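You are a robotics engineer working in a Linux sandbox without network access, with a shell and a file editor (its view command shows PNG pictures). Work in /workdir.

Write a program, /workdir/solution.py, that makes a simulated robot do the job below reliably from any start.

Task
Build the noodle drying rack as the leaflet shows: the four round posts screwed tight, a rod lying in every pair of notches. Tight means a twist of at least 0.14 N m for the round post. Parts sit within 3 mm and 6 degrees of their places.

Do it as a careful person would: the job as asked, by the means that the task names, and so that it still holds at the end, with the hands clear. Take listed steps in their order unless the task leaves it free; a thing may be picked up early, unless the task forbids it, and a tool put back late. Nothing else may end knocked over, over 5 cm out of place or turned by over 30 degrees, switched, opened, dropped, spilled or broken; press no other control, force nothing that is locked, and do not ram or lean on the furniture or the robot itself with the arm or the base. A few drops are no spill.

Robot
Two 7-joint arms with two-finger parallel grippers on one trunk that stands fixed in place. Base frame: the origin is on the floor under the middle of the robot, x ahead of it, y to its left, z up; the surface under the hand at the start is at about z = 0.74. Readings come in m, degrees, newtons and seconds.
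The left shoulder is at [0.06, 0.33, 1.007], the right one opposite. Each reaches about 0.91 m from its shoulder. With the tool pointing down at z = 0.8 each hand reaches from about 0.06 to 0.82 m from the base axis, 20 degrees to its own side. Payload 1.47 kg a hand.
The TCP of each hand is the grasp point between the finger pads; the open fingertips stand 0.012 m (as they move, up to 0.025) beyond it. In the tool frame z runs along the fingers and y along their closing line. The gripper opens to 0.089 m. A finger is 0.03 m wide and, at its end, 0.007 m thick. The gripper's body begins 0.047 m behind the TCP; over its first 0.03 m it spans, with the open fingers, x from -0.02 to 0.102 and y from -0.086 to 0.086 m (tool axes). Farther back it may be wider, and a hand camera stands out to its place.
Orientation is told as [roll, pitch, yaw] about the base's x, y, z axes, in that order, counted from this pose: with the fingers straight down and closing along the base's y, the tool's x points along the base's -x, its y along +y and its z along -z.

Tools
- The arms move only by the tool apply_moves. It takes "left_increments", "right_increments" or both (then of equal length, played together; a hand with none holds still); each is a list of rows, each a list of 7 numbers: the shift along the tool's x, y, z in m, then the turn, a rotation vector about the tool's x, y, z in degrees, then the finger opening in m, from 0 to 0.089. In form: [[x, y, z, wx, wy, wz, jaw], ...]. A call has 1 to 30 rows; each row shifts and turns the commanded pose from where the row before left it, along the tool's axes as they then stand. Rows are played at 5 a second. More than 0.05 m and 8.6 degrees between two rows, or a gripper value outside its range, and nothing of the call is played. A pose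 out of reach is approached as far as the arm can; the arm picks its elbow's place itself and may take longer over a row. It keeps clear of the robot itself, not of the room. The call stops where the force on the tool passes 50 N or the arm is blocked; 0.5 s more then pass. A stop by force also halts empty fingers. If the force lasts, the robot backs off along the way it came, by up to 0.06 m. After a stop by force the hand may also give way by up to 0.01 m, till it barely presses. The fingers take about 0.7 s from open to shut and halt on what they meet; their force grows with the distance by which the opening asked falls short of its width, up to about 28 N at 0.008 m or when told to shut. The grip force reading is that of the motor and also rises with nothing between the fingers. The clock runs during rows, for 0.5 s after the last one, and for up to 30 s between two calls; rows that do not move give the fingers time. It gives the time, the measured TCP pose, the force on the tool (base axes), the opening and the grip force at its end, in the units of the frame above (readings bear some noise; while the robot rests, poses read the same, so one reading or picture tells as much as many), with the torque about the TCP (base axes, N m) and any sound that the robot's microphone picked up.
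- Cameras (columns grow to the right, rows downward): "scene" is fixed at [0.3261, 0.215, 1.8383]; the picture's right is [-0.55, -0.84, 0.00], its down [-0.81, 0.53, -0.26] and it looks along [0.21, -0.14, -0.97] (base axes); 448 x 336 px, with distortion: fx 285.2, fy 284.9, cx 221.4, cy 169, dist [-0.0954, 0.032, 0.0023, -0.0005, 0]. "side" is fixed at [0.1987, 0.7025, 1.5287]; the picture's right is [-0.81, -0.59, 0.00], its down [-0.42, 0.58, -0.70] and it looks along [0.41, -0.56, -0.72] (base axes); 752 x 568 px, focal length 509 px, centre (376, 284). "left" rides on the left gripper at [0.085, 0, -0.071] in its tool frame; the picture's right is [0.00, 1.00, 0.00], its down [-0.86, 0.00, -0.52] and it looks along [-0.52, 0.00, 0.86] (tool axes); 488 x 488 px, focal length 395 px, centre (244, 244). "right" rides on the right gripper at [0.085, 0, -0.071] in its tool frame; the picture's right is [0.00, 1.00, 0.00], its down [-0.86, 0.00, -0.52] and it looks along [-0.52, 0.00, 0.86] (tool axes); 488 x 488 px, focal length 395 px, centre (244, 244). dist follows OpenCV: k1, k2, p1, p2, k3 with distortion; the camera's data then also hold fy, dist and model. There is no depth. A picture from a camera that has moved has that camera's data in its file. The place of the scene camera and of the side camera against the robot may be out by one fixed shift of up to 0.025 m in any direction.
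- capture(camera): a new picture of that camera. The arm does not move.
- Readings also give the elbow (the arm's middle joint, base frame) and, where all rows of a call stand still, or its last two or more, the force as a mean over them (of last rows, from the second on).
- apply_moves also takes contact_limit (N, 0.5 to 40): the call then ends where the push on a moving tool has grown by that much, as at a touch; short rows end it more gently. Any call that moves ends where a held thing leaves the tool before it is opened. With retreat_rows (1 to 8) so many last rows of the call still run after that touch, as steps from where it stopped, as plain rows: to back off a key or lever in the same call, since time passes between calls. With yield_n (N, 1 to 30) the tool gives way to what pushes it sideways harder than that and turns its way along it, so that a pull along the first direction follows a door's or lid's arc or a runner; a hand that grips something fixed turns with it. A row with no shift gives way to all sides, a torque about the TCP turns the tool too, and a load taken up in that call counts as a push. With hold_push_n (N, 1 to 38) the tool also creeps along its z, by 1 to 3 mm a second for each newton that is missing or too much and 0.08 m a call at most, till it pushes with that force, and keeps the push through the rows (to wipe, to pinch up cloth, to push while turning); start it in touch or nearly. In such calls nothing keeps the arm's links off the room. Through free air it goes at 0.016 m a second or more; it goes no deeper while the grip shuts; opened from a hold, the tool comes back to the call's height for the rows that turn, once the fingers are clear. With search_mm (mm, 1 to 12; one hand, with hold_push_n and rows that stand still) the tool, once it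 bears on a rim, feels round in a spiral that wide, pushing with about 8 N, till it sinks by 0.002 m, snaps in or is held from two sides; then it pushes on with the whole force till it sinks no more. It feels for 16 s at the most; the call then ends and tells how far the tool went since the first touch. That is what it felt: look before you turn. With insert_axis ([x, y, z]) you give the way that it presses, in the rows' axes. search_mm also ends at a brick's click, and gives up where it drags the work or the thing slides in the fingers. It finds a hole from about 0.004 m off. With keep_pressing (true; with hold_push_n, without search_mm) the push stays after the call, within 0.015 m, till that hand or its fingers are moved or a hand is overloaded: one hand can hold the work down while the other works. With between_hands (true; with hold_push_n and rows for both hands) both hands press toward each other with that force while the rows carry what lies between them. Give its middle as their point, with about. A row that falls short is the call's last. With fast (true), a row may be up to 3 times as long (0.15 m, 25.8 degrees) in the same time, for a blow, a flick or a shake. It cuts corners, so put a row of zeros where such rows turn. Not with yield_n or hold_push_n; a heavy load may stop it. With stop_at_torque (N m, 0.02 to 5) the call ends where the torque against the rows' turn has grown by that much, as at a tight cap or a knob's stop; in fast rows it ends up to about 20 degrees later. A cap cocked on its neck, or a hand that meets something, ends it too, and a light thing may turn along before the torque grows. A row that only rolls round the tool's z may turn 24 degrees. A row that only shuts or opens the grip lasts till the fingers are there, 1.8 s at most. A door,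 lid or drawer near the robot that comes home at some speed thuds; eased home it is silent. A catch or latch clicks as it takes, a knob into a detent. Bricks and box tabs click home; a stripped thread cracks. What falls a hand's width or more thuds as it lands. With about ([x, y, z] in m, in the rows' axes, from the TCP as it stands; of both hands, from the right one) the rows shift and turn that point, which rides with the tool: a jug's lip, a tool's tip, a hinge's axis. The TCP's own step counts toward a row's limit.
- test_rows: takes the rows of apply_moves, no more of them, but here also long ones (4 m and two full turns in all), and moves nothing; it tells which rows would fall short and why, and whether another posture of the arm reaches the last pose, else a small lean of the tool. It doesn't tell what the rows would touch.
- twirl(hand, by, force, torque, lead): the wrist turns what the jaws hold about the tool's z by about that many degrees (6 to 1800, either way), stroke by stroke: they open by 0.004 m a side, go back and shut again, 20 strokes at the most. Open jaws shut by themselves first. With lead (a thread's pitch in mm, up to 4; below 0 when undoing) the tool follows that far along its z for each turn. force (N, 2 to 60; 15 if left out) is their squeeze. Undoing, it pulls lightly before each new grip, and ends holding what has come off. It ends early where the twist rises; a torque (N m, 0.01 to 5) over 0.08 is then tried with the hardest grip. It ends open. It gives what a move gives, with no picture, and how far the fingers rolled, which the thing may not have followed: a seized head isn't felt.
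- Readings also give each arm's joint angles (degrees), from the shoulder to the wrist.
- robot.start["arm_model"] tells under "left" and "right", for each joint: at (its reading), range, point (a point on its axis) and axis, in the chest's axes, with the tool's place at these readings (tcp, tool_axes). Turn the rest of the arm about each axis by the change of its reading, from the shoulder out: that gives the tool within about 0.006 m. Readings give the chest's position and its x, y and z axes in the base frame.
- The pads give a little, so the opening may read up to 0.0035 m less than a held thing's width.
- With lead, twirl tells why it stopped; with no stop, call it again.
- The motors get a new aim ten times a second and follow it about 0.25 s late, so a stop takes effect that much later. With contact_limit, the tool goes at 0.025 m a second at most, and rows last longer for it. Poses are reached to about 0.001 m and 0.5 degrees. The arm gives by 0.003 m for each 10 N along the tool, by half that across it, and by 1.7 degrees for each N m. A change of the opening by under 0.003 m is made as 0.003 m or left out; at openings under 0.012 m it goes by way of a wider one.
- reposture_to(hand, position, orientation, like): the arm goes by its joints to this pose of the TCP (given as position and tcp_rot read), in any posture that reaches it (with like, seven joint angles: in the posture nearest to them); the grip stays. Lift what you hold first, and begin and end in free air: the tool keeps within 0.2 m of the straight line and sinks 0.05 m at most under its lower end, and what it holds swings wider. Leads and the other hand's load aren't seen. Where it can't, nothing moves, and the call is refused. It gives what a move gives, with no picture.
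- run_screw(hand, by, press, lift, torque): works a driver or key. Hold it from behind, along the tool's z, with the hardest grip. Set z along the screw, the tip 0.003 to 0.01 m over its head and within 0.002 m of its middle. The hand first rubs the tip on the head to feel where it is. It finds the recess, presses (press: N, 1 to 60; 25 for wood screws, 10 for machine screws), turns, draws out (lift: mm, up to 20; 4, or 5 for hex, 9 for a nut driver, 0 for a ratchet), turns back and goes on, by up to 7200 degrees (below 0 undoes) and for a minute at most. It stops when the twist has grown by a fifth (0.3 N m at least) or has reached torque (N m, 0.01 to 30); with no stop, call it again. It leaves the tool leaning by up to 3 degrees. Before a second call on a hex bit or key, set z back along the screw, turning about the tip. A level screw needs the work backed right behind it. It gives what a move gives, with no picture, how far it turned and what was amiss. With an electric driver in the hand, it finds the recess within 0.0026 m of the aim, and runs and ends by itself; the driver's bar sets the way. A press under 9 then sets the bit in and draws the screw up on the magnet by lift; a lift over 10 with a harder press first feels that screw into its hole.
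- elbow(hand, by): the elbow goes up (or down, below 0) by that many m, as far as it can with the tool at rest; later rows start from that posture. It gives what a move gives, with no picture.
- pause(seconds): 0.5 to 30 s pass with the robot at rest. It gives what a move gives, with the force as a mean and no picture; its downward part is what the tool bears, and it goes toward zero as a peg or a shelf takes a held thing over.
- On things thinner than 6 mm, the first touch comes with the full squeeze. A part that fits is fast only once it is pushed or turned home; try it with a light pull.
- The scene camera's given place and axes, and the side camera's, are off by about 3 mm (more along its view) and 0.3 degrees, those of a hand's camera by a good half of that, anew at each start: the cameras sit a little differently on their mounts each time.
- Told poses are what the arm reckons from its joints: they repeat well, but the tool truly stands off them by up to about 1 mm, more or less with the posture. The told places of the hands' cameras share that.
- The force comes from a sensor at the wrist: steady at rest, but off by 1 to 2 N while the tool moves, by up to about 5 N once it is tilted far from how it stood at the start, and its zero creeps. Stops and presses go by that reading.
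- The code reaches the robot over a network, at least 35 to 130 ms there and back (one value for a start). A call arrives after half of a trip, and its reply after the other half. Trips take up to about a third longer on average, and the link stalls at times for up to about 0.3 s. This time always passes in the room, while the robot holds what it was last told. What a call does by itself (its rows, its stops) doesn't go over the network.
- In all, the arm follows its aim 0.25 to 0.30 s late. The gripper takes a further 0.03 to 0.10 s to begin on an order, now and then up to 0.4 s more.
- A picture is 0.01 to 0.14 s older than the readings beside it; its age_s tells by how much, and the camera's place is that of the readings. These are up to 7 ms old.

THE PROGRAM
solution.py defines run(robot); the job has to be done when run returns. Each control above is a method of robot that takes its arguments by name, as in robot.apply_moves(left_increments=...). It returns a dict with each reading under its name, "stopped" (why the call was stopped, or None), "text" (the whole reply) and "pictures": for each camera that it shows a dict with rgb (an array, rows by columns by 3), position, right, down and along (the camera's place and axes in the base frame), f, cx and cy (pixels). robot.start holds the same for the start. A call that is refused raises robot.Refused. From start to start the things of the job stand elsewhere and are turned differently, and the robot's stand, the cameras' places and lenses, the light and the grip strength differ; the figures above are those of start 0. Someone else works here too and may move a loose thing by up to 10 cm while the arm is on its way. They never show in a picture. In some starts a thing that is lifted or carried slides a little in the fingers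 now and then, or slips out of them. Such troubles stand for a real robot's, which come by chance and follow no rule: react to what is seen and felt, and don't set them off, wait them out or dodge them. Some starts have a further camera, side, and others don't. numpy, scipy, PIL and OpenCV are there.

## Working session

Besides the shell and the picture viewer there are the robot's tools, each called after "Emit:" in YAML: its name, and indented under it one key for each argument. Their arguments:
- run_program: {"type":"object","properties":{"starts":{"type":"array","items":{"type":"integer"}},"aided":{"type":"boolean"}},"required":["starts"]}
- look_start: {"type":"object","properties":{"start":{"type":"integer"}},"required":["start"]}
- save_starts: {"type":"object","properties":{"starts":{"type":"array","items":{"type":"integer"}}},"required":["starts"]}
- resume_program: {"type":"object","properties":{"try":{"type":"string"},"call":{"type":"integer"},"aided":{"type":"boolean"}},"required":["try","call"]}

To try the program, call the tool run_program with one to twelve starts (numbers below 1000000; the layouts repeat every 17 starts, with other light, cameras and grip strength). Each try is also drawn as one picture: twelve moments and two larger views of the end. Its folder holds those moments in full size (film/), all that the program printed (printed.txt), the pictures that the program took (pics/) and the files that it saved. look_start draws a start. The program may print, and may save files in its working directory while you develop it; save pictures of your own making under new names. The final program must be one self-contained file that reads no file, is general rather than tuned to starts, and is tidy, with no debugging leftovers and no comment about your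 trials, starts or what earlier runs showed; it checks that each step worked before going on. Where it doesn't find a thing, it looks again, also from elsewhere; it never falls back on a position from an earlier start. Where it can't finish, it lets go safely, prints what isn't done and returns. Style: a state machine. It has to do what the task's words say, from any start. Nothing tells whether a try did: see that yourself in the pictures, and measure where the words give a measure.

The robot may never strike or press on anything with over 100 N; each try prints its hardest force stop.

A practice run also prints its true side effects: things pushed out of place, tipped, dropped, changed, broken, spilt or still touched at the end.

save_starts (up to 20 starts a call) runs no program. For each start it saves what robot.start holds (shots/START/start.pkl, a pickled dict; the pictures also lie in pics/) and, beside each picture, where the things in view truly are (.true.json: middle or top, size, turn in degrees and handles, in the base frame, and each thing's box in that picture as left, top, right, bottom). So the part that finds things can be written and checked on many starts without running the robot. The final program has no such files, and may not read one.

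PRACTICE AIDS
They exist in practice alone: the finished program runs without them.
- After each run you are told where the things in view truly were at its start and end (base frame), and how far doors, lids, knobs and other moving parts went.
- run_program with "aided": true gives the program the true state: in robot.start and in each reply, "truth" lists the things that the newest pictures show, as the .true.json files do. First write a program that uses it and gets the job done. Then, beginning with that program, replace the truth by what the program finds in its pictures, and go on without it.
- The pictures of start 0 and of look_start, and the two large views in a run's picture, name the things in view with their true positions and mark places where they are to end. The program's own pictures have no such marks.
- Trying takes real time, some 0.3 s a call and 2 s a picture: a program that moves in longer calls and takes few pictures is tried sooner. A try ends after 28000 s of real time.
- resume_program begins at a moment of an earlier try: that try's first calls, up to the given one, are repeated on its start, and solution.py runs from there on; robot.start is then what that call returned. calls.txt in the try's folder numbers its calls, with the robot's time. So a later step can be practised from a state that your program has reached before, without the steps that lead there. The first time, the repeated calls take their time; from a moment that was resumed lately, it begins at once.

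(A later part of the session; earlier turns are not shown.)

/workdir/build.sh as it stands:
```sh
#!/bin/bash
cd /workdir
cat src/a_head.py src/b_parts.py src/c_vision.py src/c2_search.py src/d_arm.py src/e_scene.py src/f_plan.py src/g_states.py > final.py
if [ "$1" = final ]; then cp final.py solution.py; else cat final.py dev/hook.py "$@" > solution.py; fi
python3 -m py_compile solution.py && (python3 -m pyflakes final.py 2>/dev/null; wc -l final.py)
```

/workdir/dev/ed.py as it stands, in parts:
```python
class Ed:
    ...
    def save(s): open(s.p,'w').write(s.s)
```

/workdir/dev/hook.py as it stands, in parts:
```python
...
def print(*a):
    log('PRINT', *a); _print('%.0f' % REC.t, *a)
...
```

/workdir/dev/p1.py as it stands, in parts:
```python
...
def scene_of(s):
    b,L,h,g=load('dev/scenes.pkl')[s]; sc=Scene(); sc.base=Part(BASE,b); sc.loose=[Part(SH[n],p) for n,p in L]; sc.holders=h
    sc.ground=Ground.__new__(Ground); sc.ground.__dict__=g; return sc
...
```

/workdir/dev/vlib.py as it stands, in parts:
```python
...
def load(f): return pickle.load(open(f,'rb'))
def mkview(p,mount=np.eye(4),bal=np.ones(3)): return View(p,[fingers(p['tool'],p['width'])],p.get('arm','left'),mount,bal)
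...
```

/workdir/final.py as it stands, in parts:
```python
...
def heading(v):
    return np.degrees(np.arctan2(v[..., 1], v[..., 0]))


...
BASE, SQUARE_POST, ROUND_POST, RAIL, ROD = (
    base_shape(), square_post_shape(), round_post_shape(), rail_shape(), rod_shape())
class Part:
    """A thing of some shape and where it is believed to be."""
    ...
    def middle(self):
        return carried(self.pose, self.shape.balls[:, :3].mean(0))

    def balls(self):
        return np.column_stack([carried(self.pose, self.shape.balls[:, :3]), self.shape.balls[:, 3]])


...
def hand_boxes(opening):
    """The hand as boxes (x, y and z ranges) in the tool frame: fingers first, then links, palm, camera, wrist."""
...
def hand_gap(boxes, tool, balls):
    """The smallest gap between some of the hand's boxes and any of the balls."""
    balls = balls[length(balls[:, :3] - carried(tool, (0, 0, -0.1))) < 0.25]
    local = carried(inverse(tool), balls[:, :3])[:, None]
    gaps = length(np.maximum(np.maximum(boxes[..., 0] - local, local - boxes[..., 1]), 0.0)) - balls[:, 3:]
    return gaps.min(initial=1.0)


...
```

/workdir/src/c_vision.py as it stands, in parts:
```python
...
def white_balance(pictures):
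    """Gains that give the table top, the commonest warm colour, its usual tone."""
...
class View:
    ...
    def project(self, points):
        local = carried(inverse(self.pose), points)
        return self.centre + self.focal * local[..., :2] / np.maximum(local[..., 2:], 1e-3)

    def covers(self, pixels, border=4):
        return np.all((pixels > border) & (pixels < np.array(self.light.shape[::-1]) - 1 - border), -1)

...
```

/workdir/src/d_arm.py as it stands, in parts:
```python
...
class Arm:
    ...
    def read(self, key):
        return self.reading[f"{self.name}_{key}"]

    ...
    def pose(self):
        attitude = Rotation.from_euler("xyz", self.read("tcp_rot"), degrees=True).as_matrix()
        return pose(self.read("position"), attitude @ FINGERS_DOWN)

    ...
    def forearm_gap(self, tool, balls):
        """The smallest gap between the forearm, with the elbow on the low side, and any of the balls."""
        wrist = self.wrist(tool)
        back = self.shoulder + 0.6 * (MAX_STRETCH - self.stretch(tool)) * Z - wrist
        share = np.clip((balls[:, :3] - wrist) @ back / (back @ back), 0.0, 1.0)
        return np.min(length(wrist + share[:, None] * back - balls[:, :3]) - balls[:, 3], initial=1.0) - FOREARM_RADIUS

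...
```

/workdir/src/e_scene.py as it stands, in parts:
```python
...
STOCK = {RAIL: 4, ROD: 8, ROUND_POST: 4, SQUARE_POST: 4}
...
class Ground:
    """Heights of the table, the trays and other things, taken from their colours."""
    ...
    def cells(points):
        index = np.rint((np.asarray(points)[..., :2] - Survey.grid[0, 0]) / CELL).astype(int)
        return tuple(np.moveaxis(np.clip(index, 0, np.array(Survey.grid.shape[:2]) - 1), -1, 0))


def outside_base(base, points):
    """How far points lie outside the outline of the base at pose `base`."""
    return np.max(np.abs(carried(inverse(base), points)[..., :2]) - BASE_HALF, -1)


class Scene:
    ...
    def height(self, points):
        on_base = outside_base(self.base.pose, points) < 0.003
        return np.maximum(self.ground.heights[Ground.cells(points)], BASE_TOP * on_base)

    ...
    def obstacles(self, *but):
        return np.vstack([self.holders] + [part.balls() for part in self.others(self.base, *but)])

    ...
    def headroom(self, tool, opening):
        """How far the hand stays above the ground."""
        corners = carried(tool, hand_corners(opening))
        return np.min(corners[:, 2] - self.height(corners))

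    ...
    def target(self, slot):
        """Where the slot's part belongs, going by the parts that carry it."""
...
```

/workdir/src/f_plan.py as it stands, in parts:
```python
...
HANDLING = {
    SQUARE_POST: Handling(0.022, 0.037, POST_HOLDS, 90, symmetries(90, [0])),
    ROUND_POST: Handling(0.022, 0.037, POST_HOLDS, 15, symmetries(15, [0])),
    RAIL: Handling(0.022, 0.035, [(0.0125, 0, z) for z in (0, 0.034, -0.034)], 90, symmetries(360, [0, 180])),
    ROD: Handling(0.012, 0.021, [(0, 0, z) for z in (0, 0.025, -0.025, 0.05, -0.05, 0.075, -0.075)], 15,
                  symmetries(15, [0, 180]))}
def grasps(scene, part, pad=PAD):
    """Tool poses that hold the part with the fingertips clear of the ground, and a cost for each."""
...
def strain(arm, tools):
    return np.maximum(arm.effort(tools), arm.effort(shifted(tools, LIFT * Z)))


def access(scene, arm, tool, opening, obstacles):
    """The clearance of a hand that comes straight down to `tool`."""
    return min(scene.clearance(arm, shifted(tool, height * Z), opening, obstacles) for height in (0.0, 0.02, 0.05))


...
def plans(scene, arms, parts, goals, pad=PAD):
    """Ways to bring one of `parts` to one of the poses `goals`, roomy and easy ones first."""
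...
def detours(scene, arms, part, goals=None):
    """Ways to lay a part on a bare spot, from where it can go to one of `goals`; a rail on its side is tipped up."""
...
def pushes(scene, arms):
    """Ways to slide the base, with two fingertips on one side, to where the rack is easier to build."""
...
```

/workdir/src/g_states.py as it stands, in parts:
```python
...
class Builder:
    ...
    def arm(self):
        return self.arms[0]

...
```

```bash
cd /workdir; ./build.sh; cat dev/p1.py | head -60; cp dev/scenes.pkl dev/scenes_bk2.pkl; (time timeout 560 python3 dev/p1.py 1 2 4 5 7 9 10 14 15 16) > /tmp/p1.txt 2>&1; grep -c . /tmp/p1.txt; grep -n -i "none\|error\|real" /tmp/p1.txt | head -30
```

```text
1952 final.py
exec(open('/workdir/dev/vlib.py').read())
SH={s.name:s for s in (BASE,SQUARE_POST,ROUND_POST,RAIL,ROD)}
class FakeRobot: start={'left_width':0.089,'right_width':0.089}
def scene_of(s):
    b,L,h,g=load('dev/scenes.pkl')[s]; sc=Scene(); sc.base=Part(BASE,b); sc.loose=[Part(SH[n],p) for n,p in L]; sc.holders=h
    sc.ground=Ground.__new__(Ground); sc.ground.__dict__=g; return sc
arms=[Arm(FakeRobot,'right'),Arm(FakeRobot,'left')]
if __name__=='__main__' and sys.argv[0].endswith('p1.py'):
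  for s in [int(a) for a in sys.argv[1:]]:
    sc=scene_of(s); t=time.time(); out=''
    for k in range(3):
        pu=next(pushes(sc,arms),None)
        if not pu: break
        out+=' PUSH %s lean %.0f d=%s rot %.0f (%.0f>%.0f)'%(pu.arm.name,length(lean_of(pu.tools[0])),np.round((pu.base-sc.base.pose)[:2,3],3),wrapped(heading(pu.base[:3,0])-heading(sc.base.pose[:3,0])),*awkwardness(sc,arms,np.array([sc.base.pose,pu.base])))
        sc.base.pose=pu.base
    out+=' %.0fs\n   '%(time.time()-t)
    for sl in sc.slots:
        parts=[p for p in sc.loose if p.shape is sl.shape]
        pl=next(plans(sc,arms,parts,sc.target(sl)@HANDLING[sl.shape].symmetries),None)
        if pl is None: out+=' %d:NONE'%sl.step; sl.part=Part(sl.shape,sc.target(sl)); continue
        out+=' %d:%s%.0f/%.0f'%(sl.step,pl.arm.name[0],length(lean_of(pl.part.pose@inverse(pl.grip))),length(lean_of(pl.goal@inverse(pl.grip))))
        sc.loose.remove(pl.part); pl.part.pose=pl.goal; sl.part=pl.part
        if sl.shape is ROUND_POST: st=strokes(sc,pl.arm,pl.part); out+='[%d@%.0f]'%(len(st)*8-8,length(lean_of(st[0])) if st else -1)
    print(s,'%.0fs'%(time.time()-t),out,flush=True)
11
8:KeyError: 'right_tcp_rot'
10:real	0m0.483s
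```

```bash
cd /workdir; sed -i "s/class FakeRobot: start={'left_width':0.089,'right_width':0.089}/class FakeRobot: start={'left_width':0.089,'right_width':0.089,'left_tcp_rot':[0,0,0],'right_tcp_rot':[0,0,0],'left_position':[.4,.1,1.1],'right_position':[.4,-.1,1.1]}/" dev/p1.py; (time timeout 560 python3 dev/p1.py 1 2 4 5 7 9 10 14 15 16) > /tmp/p1.txt 2>&1; cat /tmp/p1.txt
```

```text
1 6s  PUSH right lean 38 d=[-0.059  0.013] rot 7 (20>11) 3s
    2:r22/22 2:r15/15 2:r15/15 2:r15/15 3:r15/15 3:r0/0 4:l0/0 4:l0/0 4:l0/0 4:l0/0 5:r30/30[80@30] 5:r8/8[144@8] 5:r8/8[192@0] 5:r8/8[192@0] 6:r22/22 6:NONE 7:l0/0 7:l8/8 7:l8/8 7:l8/17
2 8s  PUSH right lean 0 d=[-0.031  0.063] rot -14 (44>37) PUSH right lean 38 d=[-0.05  -0.006] rot -7 (37>12) 5s
    2:r15/15 2:r15/15 2:r15/15 2:r22/22 3:r0/0 3:r15/15 4:l0/0 4:l0/0 4:l0/0 4:l0/0 5:r8/8[192@0] 5:r8/8[192@0] 5:r15/15[128@8] 5:r30/29[80@30] 6:r0/0 6:r30/30 7:l8/8 7:l8/8 7:l0/0 7:l0/0
4 7s  PUSH left lean 0 d=[-0.074 -0.03 ] rot -14 (11>2) 3s
    2:r0/0 2:r0/0 2:r0/0 2:r8/8 3:r0/0 3:r1/0 4:l0/0 4:l0/0 4:l0/0 4:l0/0 5:r0/0[192@0] 5:r0/0[192@0] 5:r0/0[192@0] 5:r15/15[128@15] 6:r0/0 6:r8/8 7:l0/0 7:l0/0 7:l0/0 7:l0/0
5 4s  1s
    2:r0/0 2:r0/0 2:r8/8 2:r0/1 3:r0/0 3:r0/0 4:l0/15 4:l0/0 4:l0/0 4:l0/0 5:r0/0[192@0] 5:r0/0[192@0] 5:r15/15[128@15] 5:r0/0[192@0] 6:r2/0 6:NONE 7:l0/15 7:l0/15 7:l0/0 7:l0/0
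7 6s  PUSH left lean 18 d=[-0.118 -0.023] rot 7 (61>8) 3s
    2:r8/8 2:r8/8 2:r30/29 2:r8/7 3:r0/0 3:r8/8 4:l0/0 4:l0/0 4:l0/0 4:l0/0 5:r8/8[192@0] 5:r0/0[192@0] 5:r30/30[80@30] 5:r8/8[192@0] 6:r1/0 6:r15/15 7:l0/0 7:l0/0 7:l0/0 7:l0/0
9 7s  PUSH right lean 38 d=[-0.05  -0.001] rot -14 (38>10) 3s
    2:r15/15 2:r15/15 2:r15/15 2:r30/30 3:r0/0 3:r8/8 4:l0/0 4:l0/0 4:l0/0 4:l0/0 5:r8/8[192@0] 5:r8/8[192@0] 5:r8/8[160@8] 5:r30/30[80@30] 6:r0/0 6:r23/19 7:l8/17 7:l8/8 7:l8/8 7:l8/8
10 7s  PUSH left lean 32 d=[-0.12  -0.004] rot 7 (47>8) 3s
    2:r15/15 2:r15/15 2:r22/22 2:r15/15 3:r1/0 3:r8/8 4:l0/0 4:l0/0 4:l0/0 4:l0/0 5:r8/8[192@0] 5:r8/8[192@0] 5:r22/22[112@38] 5:r8/8[192@0] 6:r0/0 6:r15/15 7:l0/15 7:l0/0 7:l0/0 7:l0/1
14 7s  PUSH left lean 38 d=[-0.12  -0.011] rot -7 (27>9) 3s
    2:r15/15 2:r15/15 2:r22/22 2:r15/15 3:r1/0 3:r8/8 4:l0/0 4:l0/0 4:l0/0 4:l0/0 5:r8/8[192@0] 5:r8/8[192@0] 5:r30/30[80@30] 5:r8/8[192@0] 6:r0/0 6:r15/15 7:l0/15 7:l0/0 7:l0/0 7:l0/0
15 7s  PUSH right lean 25 d=[-0.119 -0.019] rot 0 (14>3) 3s
    2:r8/7 2:r8/8 2:r8/8 2:r8/7 3:r1/0 3:r0/0 4:l0/0 4:l0/0 4:l0/0 4:l0/0 5:r1/1[192@0] 5:r0/0[192@0] 5:r15/15[128@8] 5:r0/0[192@0] 6:r1/0 6:r1/0 7:l0/0 7:l0/0 7:l0/0 7:NONE
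16 7s  PUSH right lean 38 d=[-0.08  -0.001] rot -14 (43>14) 3s
    2:r15/15 2:r15/15 2:r15/15 2:r15/15 3:r0/0 3:r8/8 4:l0/15 4:l8/8 4:l0/0 4:l0/0 5:r8/8[192@0] 5:r0/0[192@0] 5:r8/8[144@8] 5:r22/22[96@22] 6:r1/0 6:r38/38 7:l8/17 7:l8/17 7:l0/15 7:l8/8

real	1m6.682s
user	1m6.402s
sys	0m0.107s
```

```bash
cd /workdir; cat > dev/p2.py <<'E'
exec(open('/workdir/dev/p1.py').read())
for s in [int(a) for a in sys.argv[1:]]:
    sc=scene_of(s)
    for k in range(3):
        pu=next(pushes(sc,arms),None)
        if not pu: break
        sc.base.pose=pu.base
    print(s,{sh.name:sum(p.shape is sh for p in sc.loose) for sh in STOCK})
    for sl in sc.slots:
        parts=[p for p in sc.loose if p.shape is sl.shape]
        goals=sc.target(sl)@HANDLING[sl.shape].symmetries
        pl=next(plans(sc,arms,parts,goals),None)
        if pl is None:
            print(' NONE',sl,[np.round(p.middle,3) for p in parts])
            for p in parts:
                t=time.time(); d=next(detours(sc,arms,p,goals),None); print('  detour',d and (d.arm.name,np.round(d.goal[:3,3],3)),time.time()-t)
            sl.part=Part(sl.shape,sc.target(sl)); continue
        sc.loose.remove(pl.part); pl.part.pose=pl.goal; sl.part=pl.part
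E
python3 dev/p2.py 1 5 15; cat dev/t6.py
```

```text
1 {'rail': 4, 'rod': 8, 'round post': 4, 'square post': 4}
 NONE step 6, rail at [0.125, 0.0, 0.206] on the base [array([ 0.564, -0.541,  0.751])]
  detour ('right', array([ 0.6  , -0.376,  0.754])) 0.17897772789001465
5 {'rail': 4, 'rod': 8, 'round post': 4, 'square post': 4}
 NONE step 6, rail at [0.125, 0.0, 0.206] on the base [array([ 0.569, -0.543,  0.752])]
  detour ('right', array([ 0.696, -0.616,  0.746])) 0.20958590507507324
15 {'rail': 4, 'rod': 8, 'round post': 4, 'square post': 4}
 NONE step 7, rod at [0.0, 0.051, 0.228] on the base [array([0.615, 0.169, 0.751])]
  detour None 4.335728406906128
exec(open('/workdir/dev/vlib.py').read())
M=load('dev/mounts.pkl'); ims=[]; SC={}
for s in [int(a) for a in sys.argv[1:]]:
    D=load(f'runs/015_start{s}/data.pkl'); P0=true_parts(D['truth']); t=time.time()
    sv=[p for p in D['views'] if p['tag']=='survey']; B={a:white_balance([p for p in sv if p['arm']==a]) for a in('left','right')}
    sc=Scene(); ok=sc.find_base([mkview(p,np.eye(4),B[p['arm']]) for p in sv])
    S=Survey([mkview(p,M[s,p['arm']],B[p['arm']]) for p in sv]); sc.take_stock(S.views); sc.ground=Ground(S.views,sc.base,sc.loose); sc.note_holders()
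    out=f'{s} {time.time()-t:.1f}s edge {sc.ground.edge:.3f} miss {[sc.missing(k) for k in STOCK]} '
    for p in sc.others():
        f=fit([p],S.views,sc.others(p),pose(p.middle),[.001]*3+[.5]*3)
        out+=f"{p.shape.name[:3]}:{min(length(p.middle-o.middle) for o in P0 if o.shape is p.shape)*1000:.0f}/{f.score*100:.0f} "
    print(out)
    im=S.colours(0.744).astype(np.uint8); h=sc.ground.heights; im[...,0]=np.where(h>0.75,255,im[...,0]); im[...,1]=np.where(abs(h-TRAY)<1e-3,im[...,1]//2,im[...,1])
    ims.append(cv2.resize(im[::-1,::-1,::-1],None,fx=0.6,fy=0.6)); 
    for p in sc.others(): p.shape=p.shape.name
    SC[s]=(sc.base.pose,[(p.shape,p.pose) for p in sc.loose],sc.holders,sc.ground.__dict__)
save('v/a.png',ims,3); pickle.dump(SC,open('dev/scenes.pkl','wb'))
```

```bash
cd /workdir; (time timeout 570 python3 dev/t6.py 1 2 4 5 7 9 10 14 15 16) > /tmp/t6.txt 2>&1; cat /tmp/t6.txt
```

```text
1 39.1s edge 0.446 miss [0, 0, 0, 0] bas:1/74 rai:1/80 rai:1/78 rai:1/78 rod:1/83 rod:1/82 rod:1/76 rod:1/81 rod:1/80 rod:1/80 rod:1/78 rod:32/73 rou:1/83 rou:1/82 rou:1/84 rou:1/80 squ:2/78 squ:2/72 squ:2/71 squ:6/49 rai:2/77 
2 22.6s edge 0.446 miss [0, 0, 0, 0] bas:4/66 rai:1/77 rai:1/75 rai:1/75 rai:1/74 rod:2/62 rod:2/70 rod:2/68 rod:2/68 rod:1/65 rod:31/60 rod:2/64 rod:2/62 rou:1/81 rou:1/76 rou:1/75 rou:1/78 squ:1/76 squ:3/75 squ:1/74 squ:2/73 
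4 23.4s edge 0.298 miss [0, 0, 0, 0] bas:2/77 rai:1/74 rai:1/74 rai:1/72 rai:1/74 rod:2/71 rod:1/69 rod:2/67 rod:31/67 rod:1/67 rod:1/67 rod:1/67 rod:1/65 rou:1/82 rou:1/80 rou:1/81 rou:1/74 squ:1/68 squ:1/67 squ:1/65 squ:1/65 
5 44.3s edge 0.346 miss [0, 0, 0, 0] bas:3/64 rai:1/75 rai:0/74 rai:1/74 rod:0/65 rod:0/58 rod:32/59 rod:0/60 rod:0/58 rod:1/60 rod:1/59 rou:1/82 rou:1/79 rou:1/79 rou:1/77 squ:1/70 squ:1/73 squ:1/69 squ:1/68 rai:2/77 rod:1/56 
7 22.0s edge 0.396 miss [0, 0, 0, 0] bas:3/76 rai:1/76 rai:1/73 rai:1/72 rai:1/73 rod:0/67 rod:1/66 rod:1/62 rod:1/62 rod:0/61 rod:0/60 rod:1/60 rod:32/59 rou:2/79 rou:2/79 rou:2/78 rou:1/78 squ:1/70 squ:2/71 squ:2/69 squ:1/61 
9 22.5s edge 0.446 miss [0, 0, 0, 0] bas:2/55 rai:3/79 rai:3/80 rai:1/77 rai:2/76 rod:1/66 rod:1/65 rod:1/60 rod:1/59 rod:1/59 rod:1/56 rod:1/54 rod:32/49 rou:2/85 rou:3/87 rou:2/81 rou:3/81 squ:3/71 squ:2/71 squ:2/71 squ:3/64 
10 21.2s edge 0.446 miss [0, 0, 0, 0] bas:1/60 rai:2/76 rai:1/75 rai:2/69 rai:2/74 rod:1/61 rod:1/59 rod:2/57 rod:1/57 rod:33/56 rod:1/56 rod:1/52 rod:1/50 rou:1/74 rou:1/80 rou:1/79 rou:1/74 squ:1/66 squ:2/76 squ:1/71 squ:1/66 
14 20.4s edge 0.446 miss [0, 0, 0, 0] bas:2/67 rai:3/76 rai:3/76 rai:2/75 rai:2/65 rod:1/75 rod:1/73 rod:1/73 rod:1/72 rod:1/68 rod:1/67 rod:1/67 rod:33/61 rou:2/85 rou:2/80 rou:2/67 rou:3/68 squ:2/73 squ:2/68 squ:2/65 squ:2/66 
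15 24.5s edge 0.396 miss [0, 0, 0, 0] bas:1/59 rai:1/66 rai:1/66 rai:1/64 rai:1/64 rod:1/64 rod:1/64 rod:1/60 rod:1/62 rod:1/60 rod:1/58 rod:1/58 rod:63/55 rou:1/71 rou:1/70 rou:1/65 rou:2/60 squ:3/59 squ:2/57 squ:1/58 squ:1/55 
16 19.5s edge 0.446 miss [0, 0, 0, 0] bas:2/65 rai:2/81 rai:2/81 rai:2/79 rai:2/78 rod:1/77 rod:1/77 rod:1/76 rod:1/73 rod:1/73 rod:1/71 rod:1/72 rod:33/70 rou:1/86 rou:1/85 rou:1/84 rou:1/84 squ:1/72 squ:2/72 squ:1/69 squ:1/69 

real	4m46.321s
user	7m34.790s
sys	0m1.234s
```

```bash
cd /workdir; cat > dev/p3.py <<'E'
exec(open('/workdir/dev/p1.py').read())
sc=scene_of(15)
rod=min((p for p in sc.loose if p.shape is ROD),key=lambda p:p.middle[2])
print(np.round(rod.pose,3)); print('base',np.round(sc.base.pose[:3,3],3),heading(sc.base.pose[:3,0]))
for p in sc.loose:
    if p.shape is ROD: print(np.round(p.middle,3),heading(p.pose[:3,2]))
def rep():
    tools,costs=grasps(sc,rod); print(len(tools),'grasps; outside',outside_base(sc.base.pose,rod.balls()[:,:3]).min())
    ob=sc.obstacles(rod)
    for arm in arms:
        ok=np.isfinite(strain(arm,tools)); print(arm.name,ok.sum())
        r=[(access(sc,arm,t,0.021,ob),hand_gap(hand_boxes(0.021),t,ob),arm.forearm_gap(t,ob),sc.headroom(t,0.021),hand_gap(hand_boxes(0.021)[10:],t,rod.balls())) for t in tools[ok]]
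        if r: print(np.round(sorted(r,reverse=True)[:5],4))
rep()
for k in range(3):
    pu=next(pushes(sc,arms),None)
    if not pu: break
    sc.base.pose=pu.base
print('base',np.round(sc.base.pose[:3,3],3),heading(sc.base.pose[:3,0]))
rep()
print(sc.height(rod.balls()[:,:3]))
E
python3 dev/p3.py
```

```text
[[-0.005  0.009 -1.     0.614]
 [ 0.     1.     0.009  0.168]
 [ 1.    -0.    -0.005  0.75 ]
 [ 0.     0.     0.     1.   ]]
base [ 0.634 -0.01   0.766] 90.0270526778099
[0.604 0.389 0.762] -0.04520054711446743
[0.604 0.357 0.761] -0.08987668227706294
[0.604 0.23  0.762] 0.1483958408453093
[0.604 0.294 0.762] 0.060047909325774675
[0.604 0.421 0.762] -0.03187074663151654
[0.604 0.325 0.761] -0.13495371886281604
[0.604 0.262 0.762] 0.023613406865393177
[0.614 0.168 0.75 ] 179.49041326160582
0 grasps; outside 0.02716315430315369
right 0
left 0
base [ 0.515 -0.029  0.766] 90.0270526778099
0 grasps; outside 0.046834415127401746
right 0
left 0
[0.74 0.74 0.74 0.74 0.74 0.74 0.74 0.74 0.74 0.74 0.74 0.74 0.74 0.74 0.74 0.74 0.74 0.74 0.74 0.74 0.74 0.74 0.74 0.74 0.74 0.74 0.74 0.74 0.74 0.74 0.74 0.74 0.74
 0.74 0.74 0.74 0.74 0.74]
```

Emit:
look_start:
  start: 15

```text
time_s: 0.0
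left_position: [0.3756, 0.1098, 1.0801]
left_tcp_rot: [0.1, 0.0, 0.1]
left_ft_force: [0.0, 0.0, 0.0]
left_ft_torque: [0.0, 0.0, 0.0]
left_width: 0.0887
left_grip_force: 0.1
left_joint angles: [60.5, -19.6, -21.1, 116.6, -7.0, 81.9, -138.4]
left_elbow: [0.051, 0.385, 1.299]
right_position: [0.4357, -0.2688, 1.0089]
right_tcp_rot: [0.0, 0.0, 0.0]
right_ft_force: [0.0, 0.0, 0.0]
right_ft_torque: [0.0, 0.0, 0.0]
right_width: 0.0887
right_grip_force: 0.0
right_joint angles: [84.4, -43.2, -57.5, 126.3, -35.7, 82.1, -138.9]
right_elbow: [0.0869, -0.513, 1.2399]
chest position: [0.0001, -0.0001, 1.0071]
chest axes: [[1.0, 0.0004, 0.0], [-0.0004, 1.0, 0.0], [0.0, 0.0, 1.0]]
pictures: runs/021_start15/pics/000_scene.png, runs/021_start15/pics/000_right.png, runs/021_start15/pics/000_left.png, runs/021_start15/pics/000_side.png
```

View /workdir/runs/021_start15/pics/000_side.png

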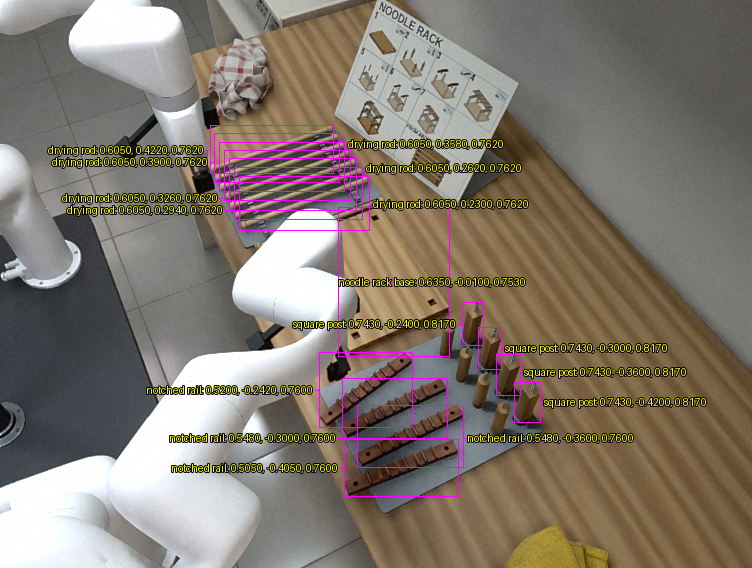

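```bash
cd /workdir; python3 - <<'E'
import json,glob
for f in glob.glob('shots/15/**/*side.true.json',recursive=True)[:1]+glob.glob('shots/5/**/*side.true.json',recursive=True)[:1]:
    d=json.load(open(f)); print(f)
    L=d if isinstance(d,list) else d.get('things',d)
    for t in L: print({k:v for k,v in t.items() if k!='box'})
E
```

```text
shots/15/pics/000_side.true.json
{'name': 'noodle rack base', 'centre': [0.635, -0.01, 0.753], 'size': [0.3, 0.22, 0.026], 'yaw': -90.0, 'tilt': 0, 'foot_top_z': [0.74, 0.766]}
{'name': 'square post', 'centre': [0.743, -0.24, 0.817], 'size': [0.022, 0.022, 0.137], 'yaw': -90.0, 'tilt': 0, 'foot_top_z': [0.748, 0.885]}
{'name': 'square post', 'centre': [0.743, -0.3, 0.817], 'size': [0.022, 0.022, 0.137], 'yaw': -90.0, 'tilt': 0, 'foot_top_z': [0.748, 0.885]}
{'name': 'square post', 'centre': [0.743, -0.36, 0.817], 'size': [0.022, 0.022, 0.137], 'yaw': -90.0, 'tilt': 0, 'foot_top_z': [0.748, 0.885]}
{'name': 'square post', 'centre': [0.743, -0.42, 0.817], 'size': [0.022, 0.022, 0.137], 'yaw': -90.0, 'tilt': 0, 'foot_top_z': [0.748, 0.885]}
{'name': 'notched rail', 'centre': [0.52, -0.242, 0.76], 'size': [0.022, 0.204, 0.025], 'yaw': -78.0, 'tilt': 0, 'foot_top_z': [0.748, 0.773]}
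{'name': 'notched rail', 'centre': [0.548, -0.3, 0.76], 'size': [0.022, 0.204, 0.025], 'yaw': -90.0, 'tilt': 0, 'foot_top_z': [0.748, 0.773]}
{'name': 'notched rail', 'centre': [0.548, -0.36, 0.76], 'size': [0.022, 0.204, 0.025], 'yaw': -90.0, 'tilt': 0, 'foot_top_z': [0.748, 0.773]}
{'name': 'notched rail', 'centre': [0.505, -0.405, 0.76], 'size': [0.022, 0.204, 0.025], 'yaw': -95.0, 'tilt': 0, 'foot_top_z': [0.748, 0.773]}
{'name': 'drying rod', 'centre': [0.605, 0.422, 0.762], 'size': [0.31, 0.017, 0.017], 'yaw': 0.0, 'tilt': 0, 'foot_top_z': [0.753, 0.77]}
{'name': 'drying rod', 'centre': [0.605, 0.39, 0.762], 'size': [0.31, 0.017, 0.017], 'yaw': 0.0, 'tilt': 0, 'foot_top_z': [0.753, 0.77]}
{'name': 'drying rod', 'centre': [0.605, 0.358, 0.762], 'size': [0.31, 0.017, 0.017], 'yaw': 0.0, 'tilt': 0, 'foot_top_z': [0.753, 0.77]}
{'name': 'drying rod', 'centre': [0.605, 0.326, 0.762], 'size': [0.31, 0.017, 0.017], 'yaw': 0.0, 'tilt': 0, 'foot_top_z': [0.753, 0.77]}
{'name': 'drying rod', 'centre': [0.605, 0.294, 0.762], 'size': [0.31, 0.017, 0.017], 'yaw': 0.0, 'tilt': 0, 'foot_top_z': [0.753, 0.77]}
{'name': 'drying rod', 'centre': [0.605, 0.262, 0.762], 'size': [0.31, 0.017, 0.017], 'yaw': 0.0, 'tilt': 0, 'foot_top_z': [0.753, 0.77]}
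{'name': 'drying rod', 'centre': [0.605, 0.23, 0.762], 'size': [0.31, 0.017, 0.017], 'yaw': 0.0, 'tilt': 0, 'foot_top_z': [0.753, 0.77]}
shots/5/pics/000_side.true.json
{'name': 'noodle rack base', 'centre': [0.547, -0.049, 0.753], 'size': [0.3, 0.22, 0.026], 'yaw': -95.0, 'tilt': 0, 'foot_top_z': [0.74, 0.766]}
{'name': 'square post', 'centre': [0.693, -0.29, 0.817], 'size': [0.022, 0.022, 0.137], 'yaw': -90.0, 'tilt': 0, 'foot_top_z': [0.748, 0.885]}
{'name': 'square post', 'centre': [0.693, -0.35, 0.817], 'size': [0.022, 0.022, 0.137], 'yaw': -90.0, 'tilt': 0, 'foot_top_z': [0.748, 0.885]}
{'name': 'square post', 'centre': [0.693, -0.41, 0.817], 'size': [0.022, 0.022, 0.137], 'yaw': -90.0, 'tilt': 0, 'foot_top_z': [0.748, 0.885]}
{'name': 'square post', 'centre': [0.693, -0.47, 0.817], 'size': [0.022, 0.022, 0.137], 'yaw': -90.0, 'tilt': 0, 'foot_top_z': [0.748, 0.885]}
{'name': 'notched rail', 'centre': [0.528, -0.252, 0.76], 'size': [0.022, 0.204, 0.025], 'yaw': -89.0, 'tilt': 0, 'foot_top_z': [0.748, 0.773]}
{'name': 'notched rail', 'centre': [0.475, -0.351, 0.76], 'size': [0.022, 0.204, 0.025], 'yaw': 103.0, 'tilt': 0, 'foot_top_z': [0.748, 0.773]}
{'name': 'notched rail', 'centre': [0.498, -0.41, 0.76], 'size': [0.022, 0.204, 0.025], 'yaw': -90.0, 'tilt': 0, 'foot_top_z': [0.748, 0.773]}
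{'name': 'notched rail', 'centre': [0.569, -0.544, 0.751], 'size': [0.022, 0.204, 0.025], 'yaw': 92.0, 'tilt': 90, 'foot_top_z': [0.74, 0.762]}
{'name': 'drying rod', 'centre': [0.592, 0.411, 0.749], 'size': [0.31, 0.017, 0.017], 'yaw': -1.0, 'tilt': 30, 'foot_top_z': [0.737, 0.761]}
{'name': 'drying rod', 'centre': [0.555, 0.34, 0.762], 'size': [0.31, 0.017, 0.017], 'yaw': 0.0, 'tilt': 0, 'foot_top_z': [0.753, 0.77]}
{'name': 'drying rod', 'centre': [0.555, 0.308, 0.762], 'size': [0.31, 0.017, 0.017], 'yaw': 0.0, 'tilt': 0, 'foot_top_z': [0.753, 0.77]}
{'name': 'drying rod', 'centre': [0.555, 0.276, 0.762], 'size': [0.31, 0.017, 0.017], 'yaw': 0.0, 'tilt': 0, 'foot_top_z': [0.753, 0.77]}
{'name': 'drying rod', 'centre': [0.555, 0.244, 0.762], 'size': [0.31, 0.017, 0.017], 'yaw': 0.0, 'tilt': 0, 'foot_top_z': [0.753, 0.77]}
{'name': 'drying rod', 'centre': [0.555, 0.212, 0.762], 'size': [0.31, 0.017, 0.017], 'yaw': 0.0, 'tilt': 0, 'foot_top_z': [0.753, 0.77]}
{'name': 'drying rod', 'centre': [0.555, 0.18, 0.762], 'size': [0.31, 0.017, 0.017], 'yaw': 0.0, 'tilt': 0, 'foot_top_z': [0.753, 0.77]}
```

```bash
cd /workdir; cat > dev/p4.py <<'E'
exec(open('/workdir/dev/p1.py').read())
M=load('dev/mounts.pkl'); s=15
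D=load(f'runs/015_start{s}/data.pkl'); sv=[p for p in D['views'] if p['tag']=='survey']; B={a:white_balance([p for p in sv if p['arm']==a]) for a in('left','right')}
V=[mkview(p,M[s,p['arm']],B[p['arm']]) for p in sv]
sc=scene_of(15)
i,j=Ground.cells(np.array([[0.6,y] for y in np.arange(0.15,0.22,0.002)])); print([(round(y,3),round(float(h),3)) for y,h in zip(np.arange(0.15,0.22,0.002),sc.ground.heights[i,j])])
ims=[]
for v in V:
    c=v.project(np.array([0.6,0.17,0.748]))
    if v.covers(c,60):
        x,y=c.astype(int); im=np.clip(v.colour,0,255).astype(np.uint8).copy()
        im=cv2.resize(im[y-60:y+60,x-60:x+60],None,fx=4,fy=4,interpolation=cv2.INTER_CUBIC)
        for yy in (0.16,0.17,0.18,0.19):
            p=((v.project(np.array([0.6,yy,0.748]))-(x-60,y-60)+0.5)*4).astype(int); cv2.circle(im,tuple(p.tolist()),2,(255,0,0),-1)
        ims.append(im[...,::-1]); print(v.pose[:3,3])
save('v/a.png',ims[:6],3)
E
python3 dev/p4.py
```

```text
[(np.float64(0.15), 0.74), (np.float64(0.152), 0.74), (np.float64(0.154), 0.74), (np.float64(0.156), 0.74), (np.float64(0.158), 0.74), (np.float64(0.16), 0.74), (np.float64(0.162), 0.74), (np.float64(0.164), 0.74), (np.float64(0.166), 0.74), (np.float64(0.168), 0.74), (np.float64(0.17), 0.74), (np.float64(0.172), 0.74), (np.float64(0.174), 0.74), (np.float64(0.176), 0.74), (np.float64(0.178), 0.74), (np.float64(0.18), 0.748), (np.float64(0.182), 0.748), (np.float64(0.184), 0.748), (np.float64(0.186), 0.748), (np.float64(0.188), 0.748), (np.float64(0.19), 0.748), (np.float64(0.192), 0.748), (np.float64(0.194), 0.748), (np.float64(0.196), 0.748), (np.float64(0.198), 0.748), (np.float64(0.2), 0.748), (np.float64(0.202), 0.748), (np.float64(0.204), 0.748), (np.float64(0.206), 0.748), (np.float64(0.208), 0.748), (np.float64(0.21), 0.748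), (np.float64(0.212), 0.748), (np.float64(0.214), 0.748), (np.float64(0.216), 0.748), (np.float64(0.218), 0.748)]
[0.7078 0.2592 1.1898]
[0.4994 0.2585 1.1903]
[0.4996 0.0583 1.1905]
[0.7089 0.0593 1.1906]
[ 0.4999 -0.0597  1.1925]
```

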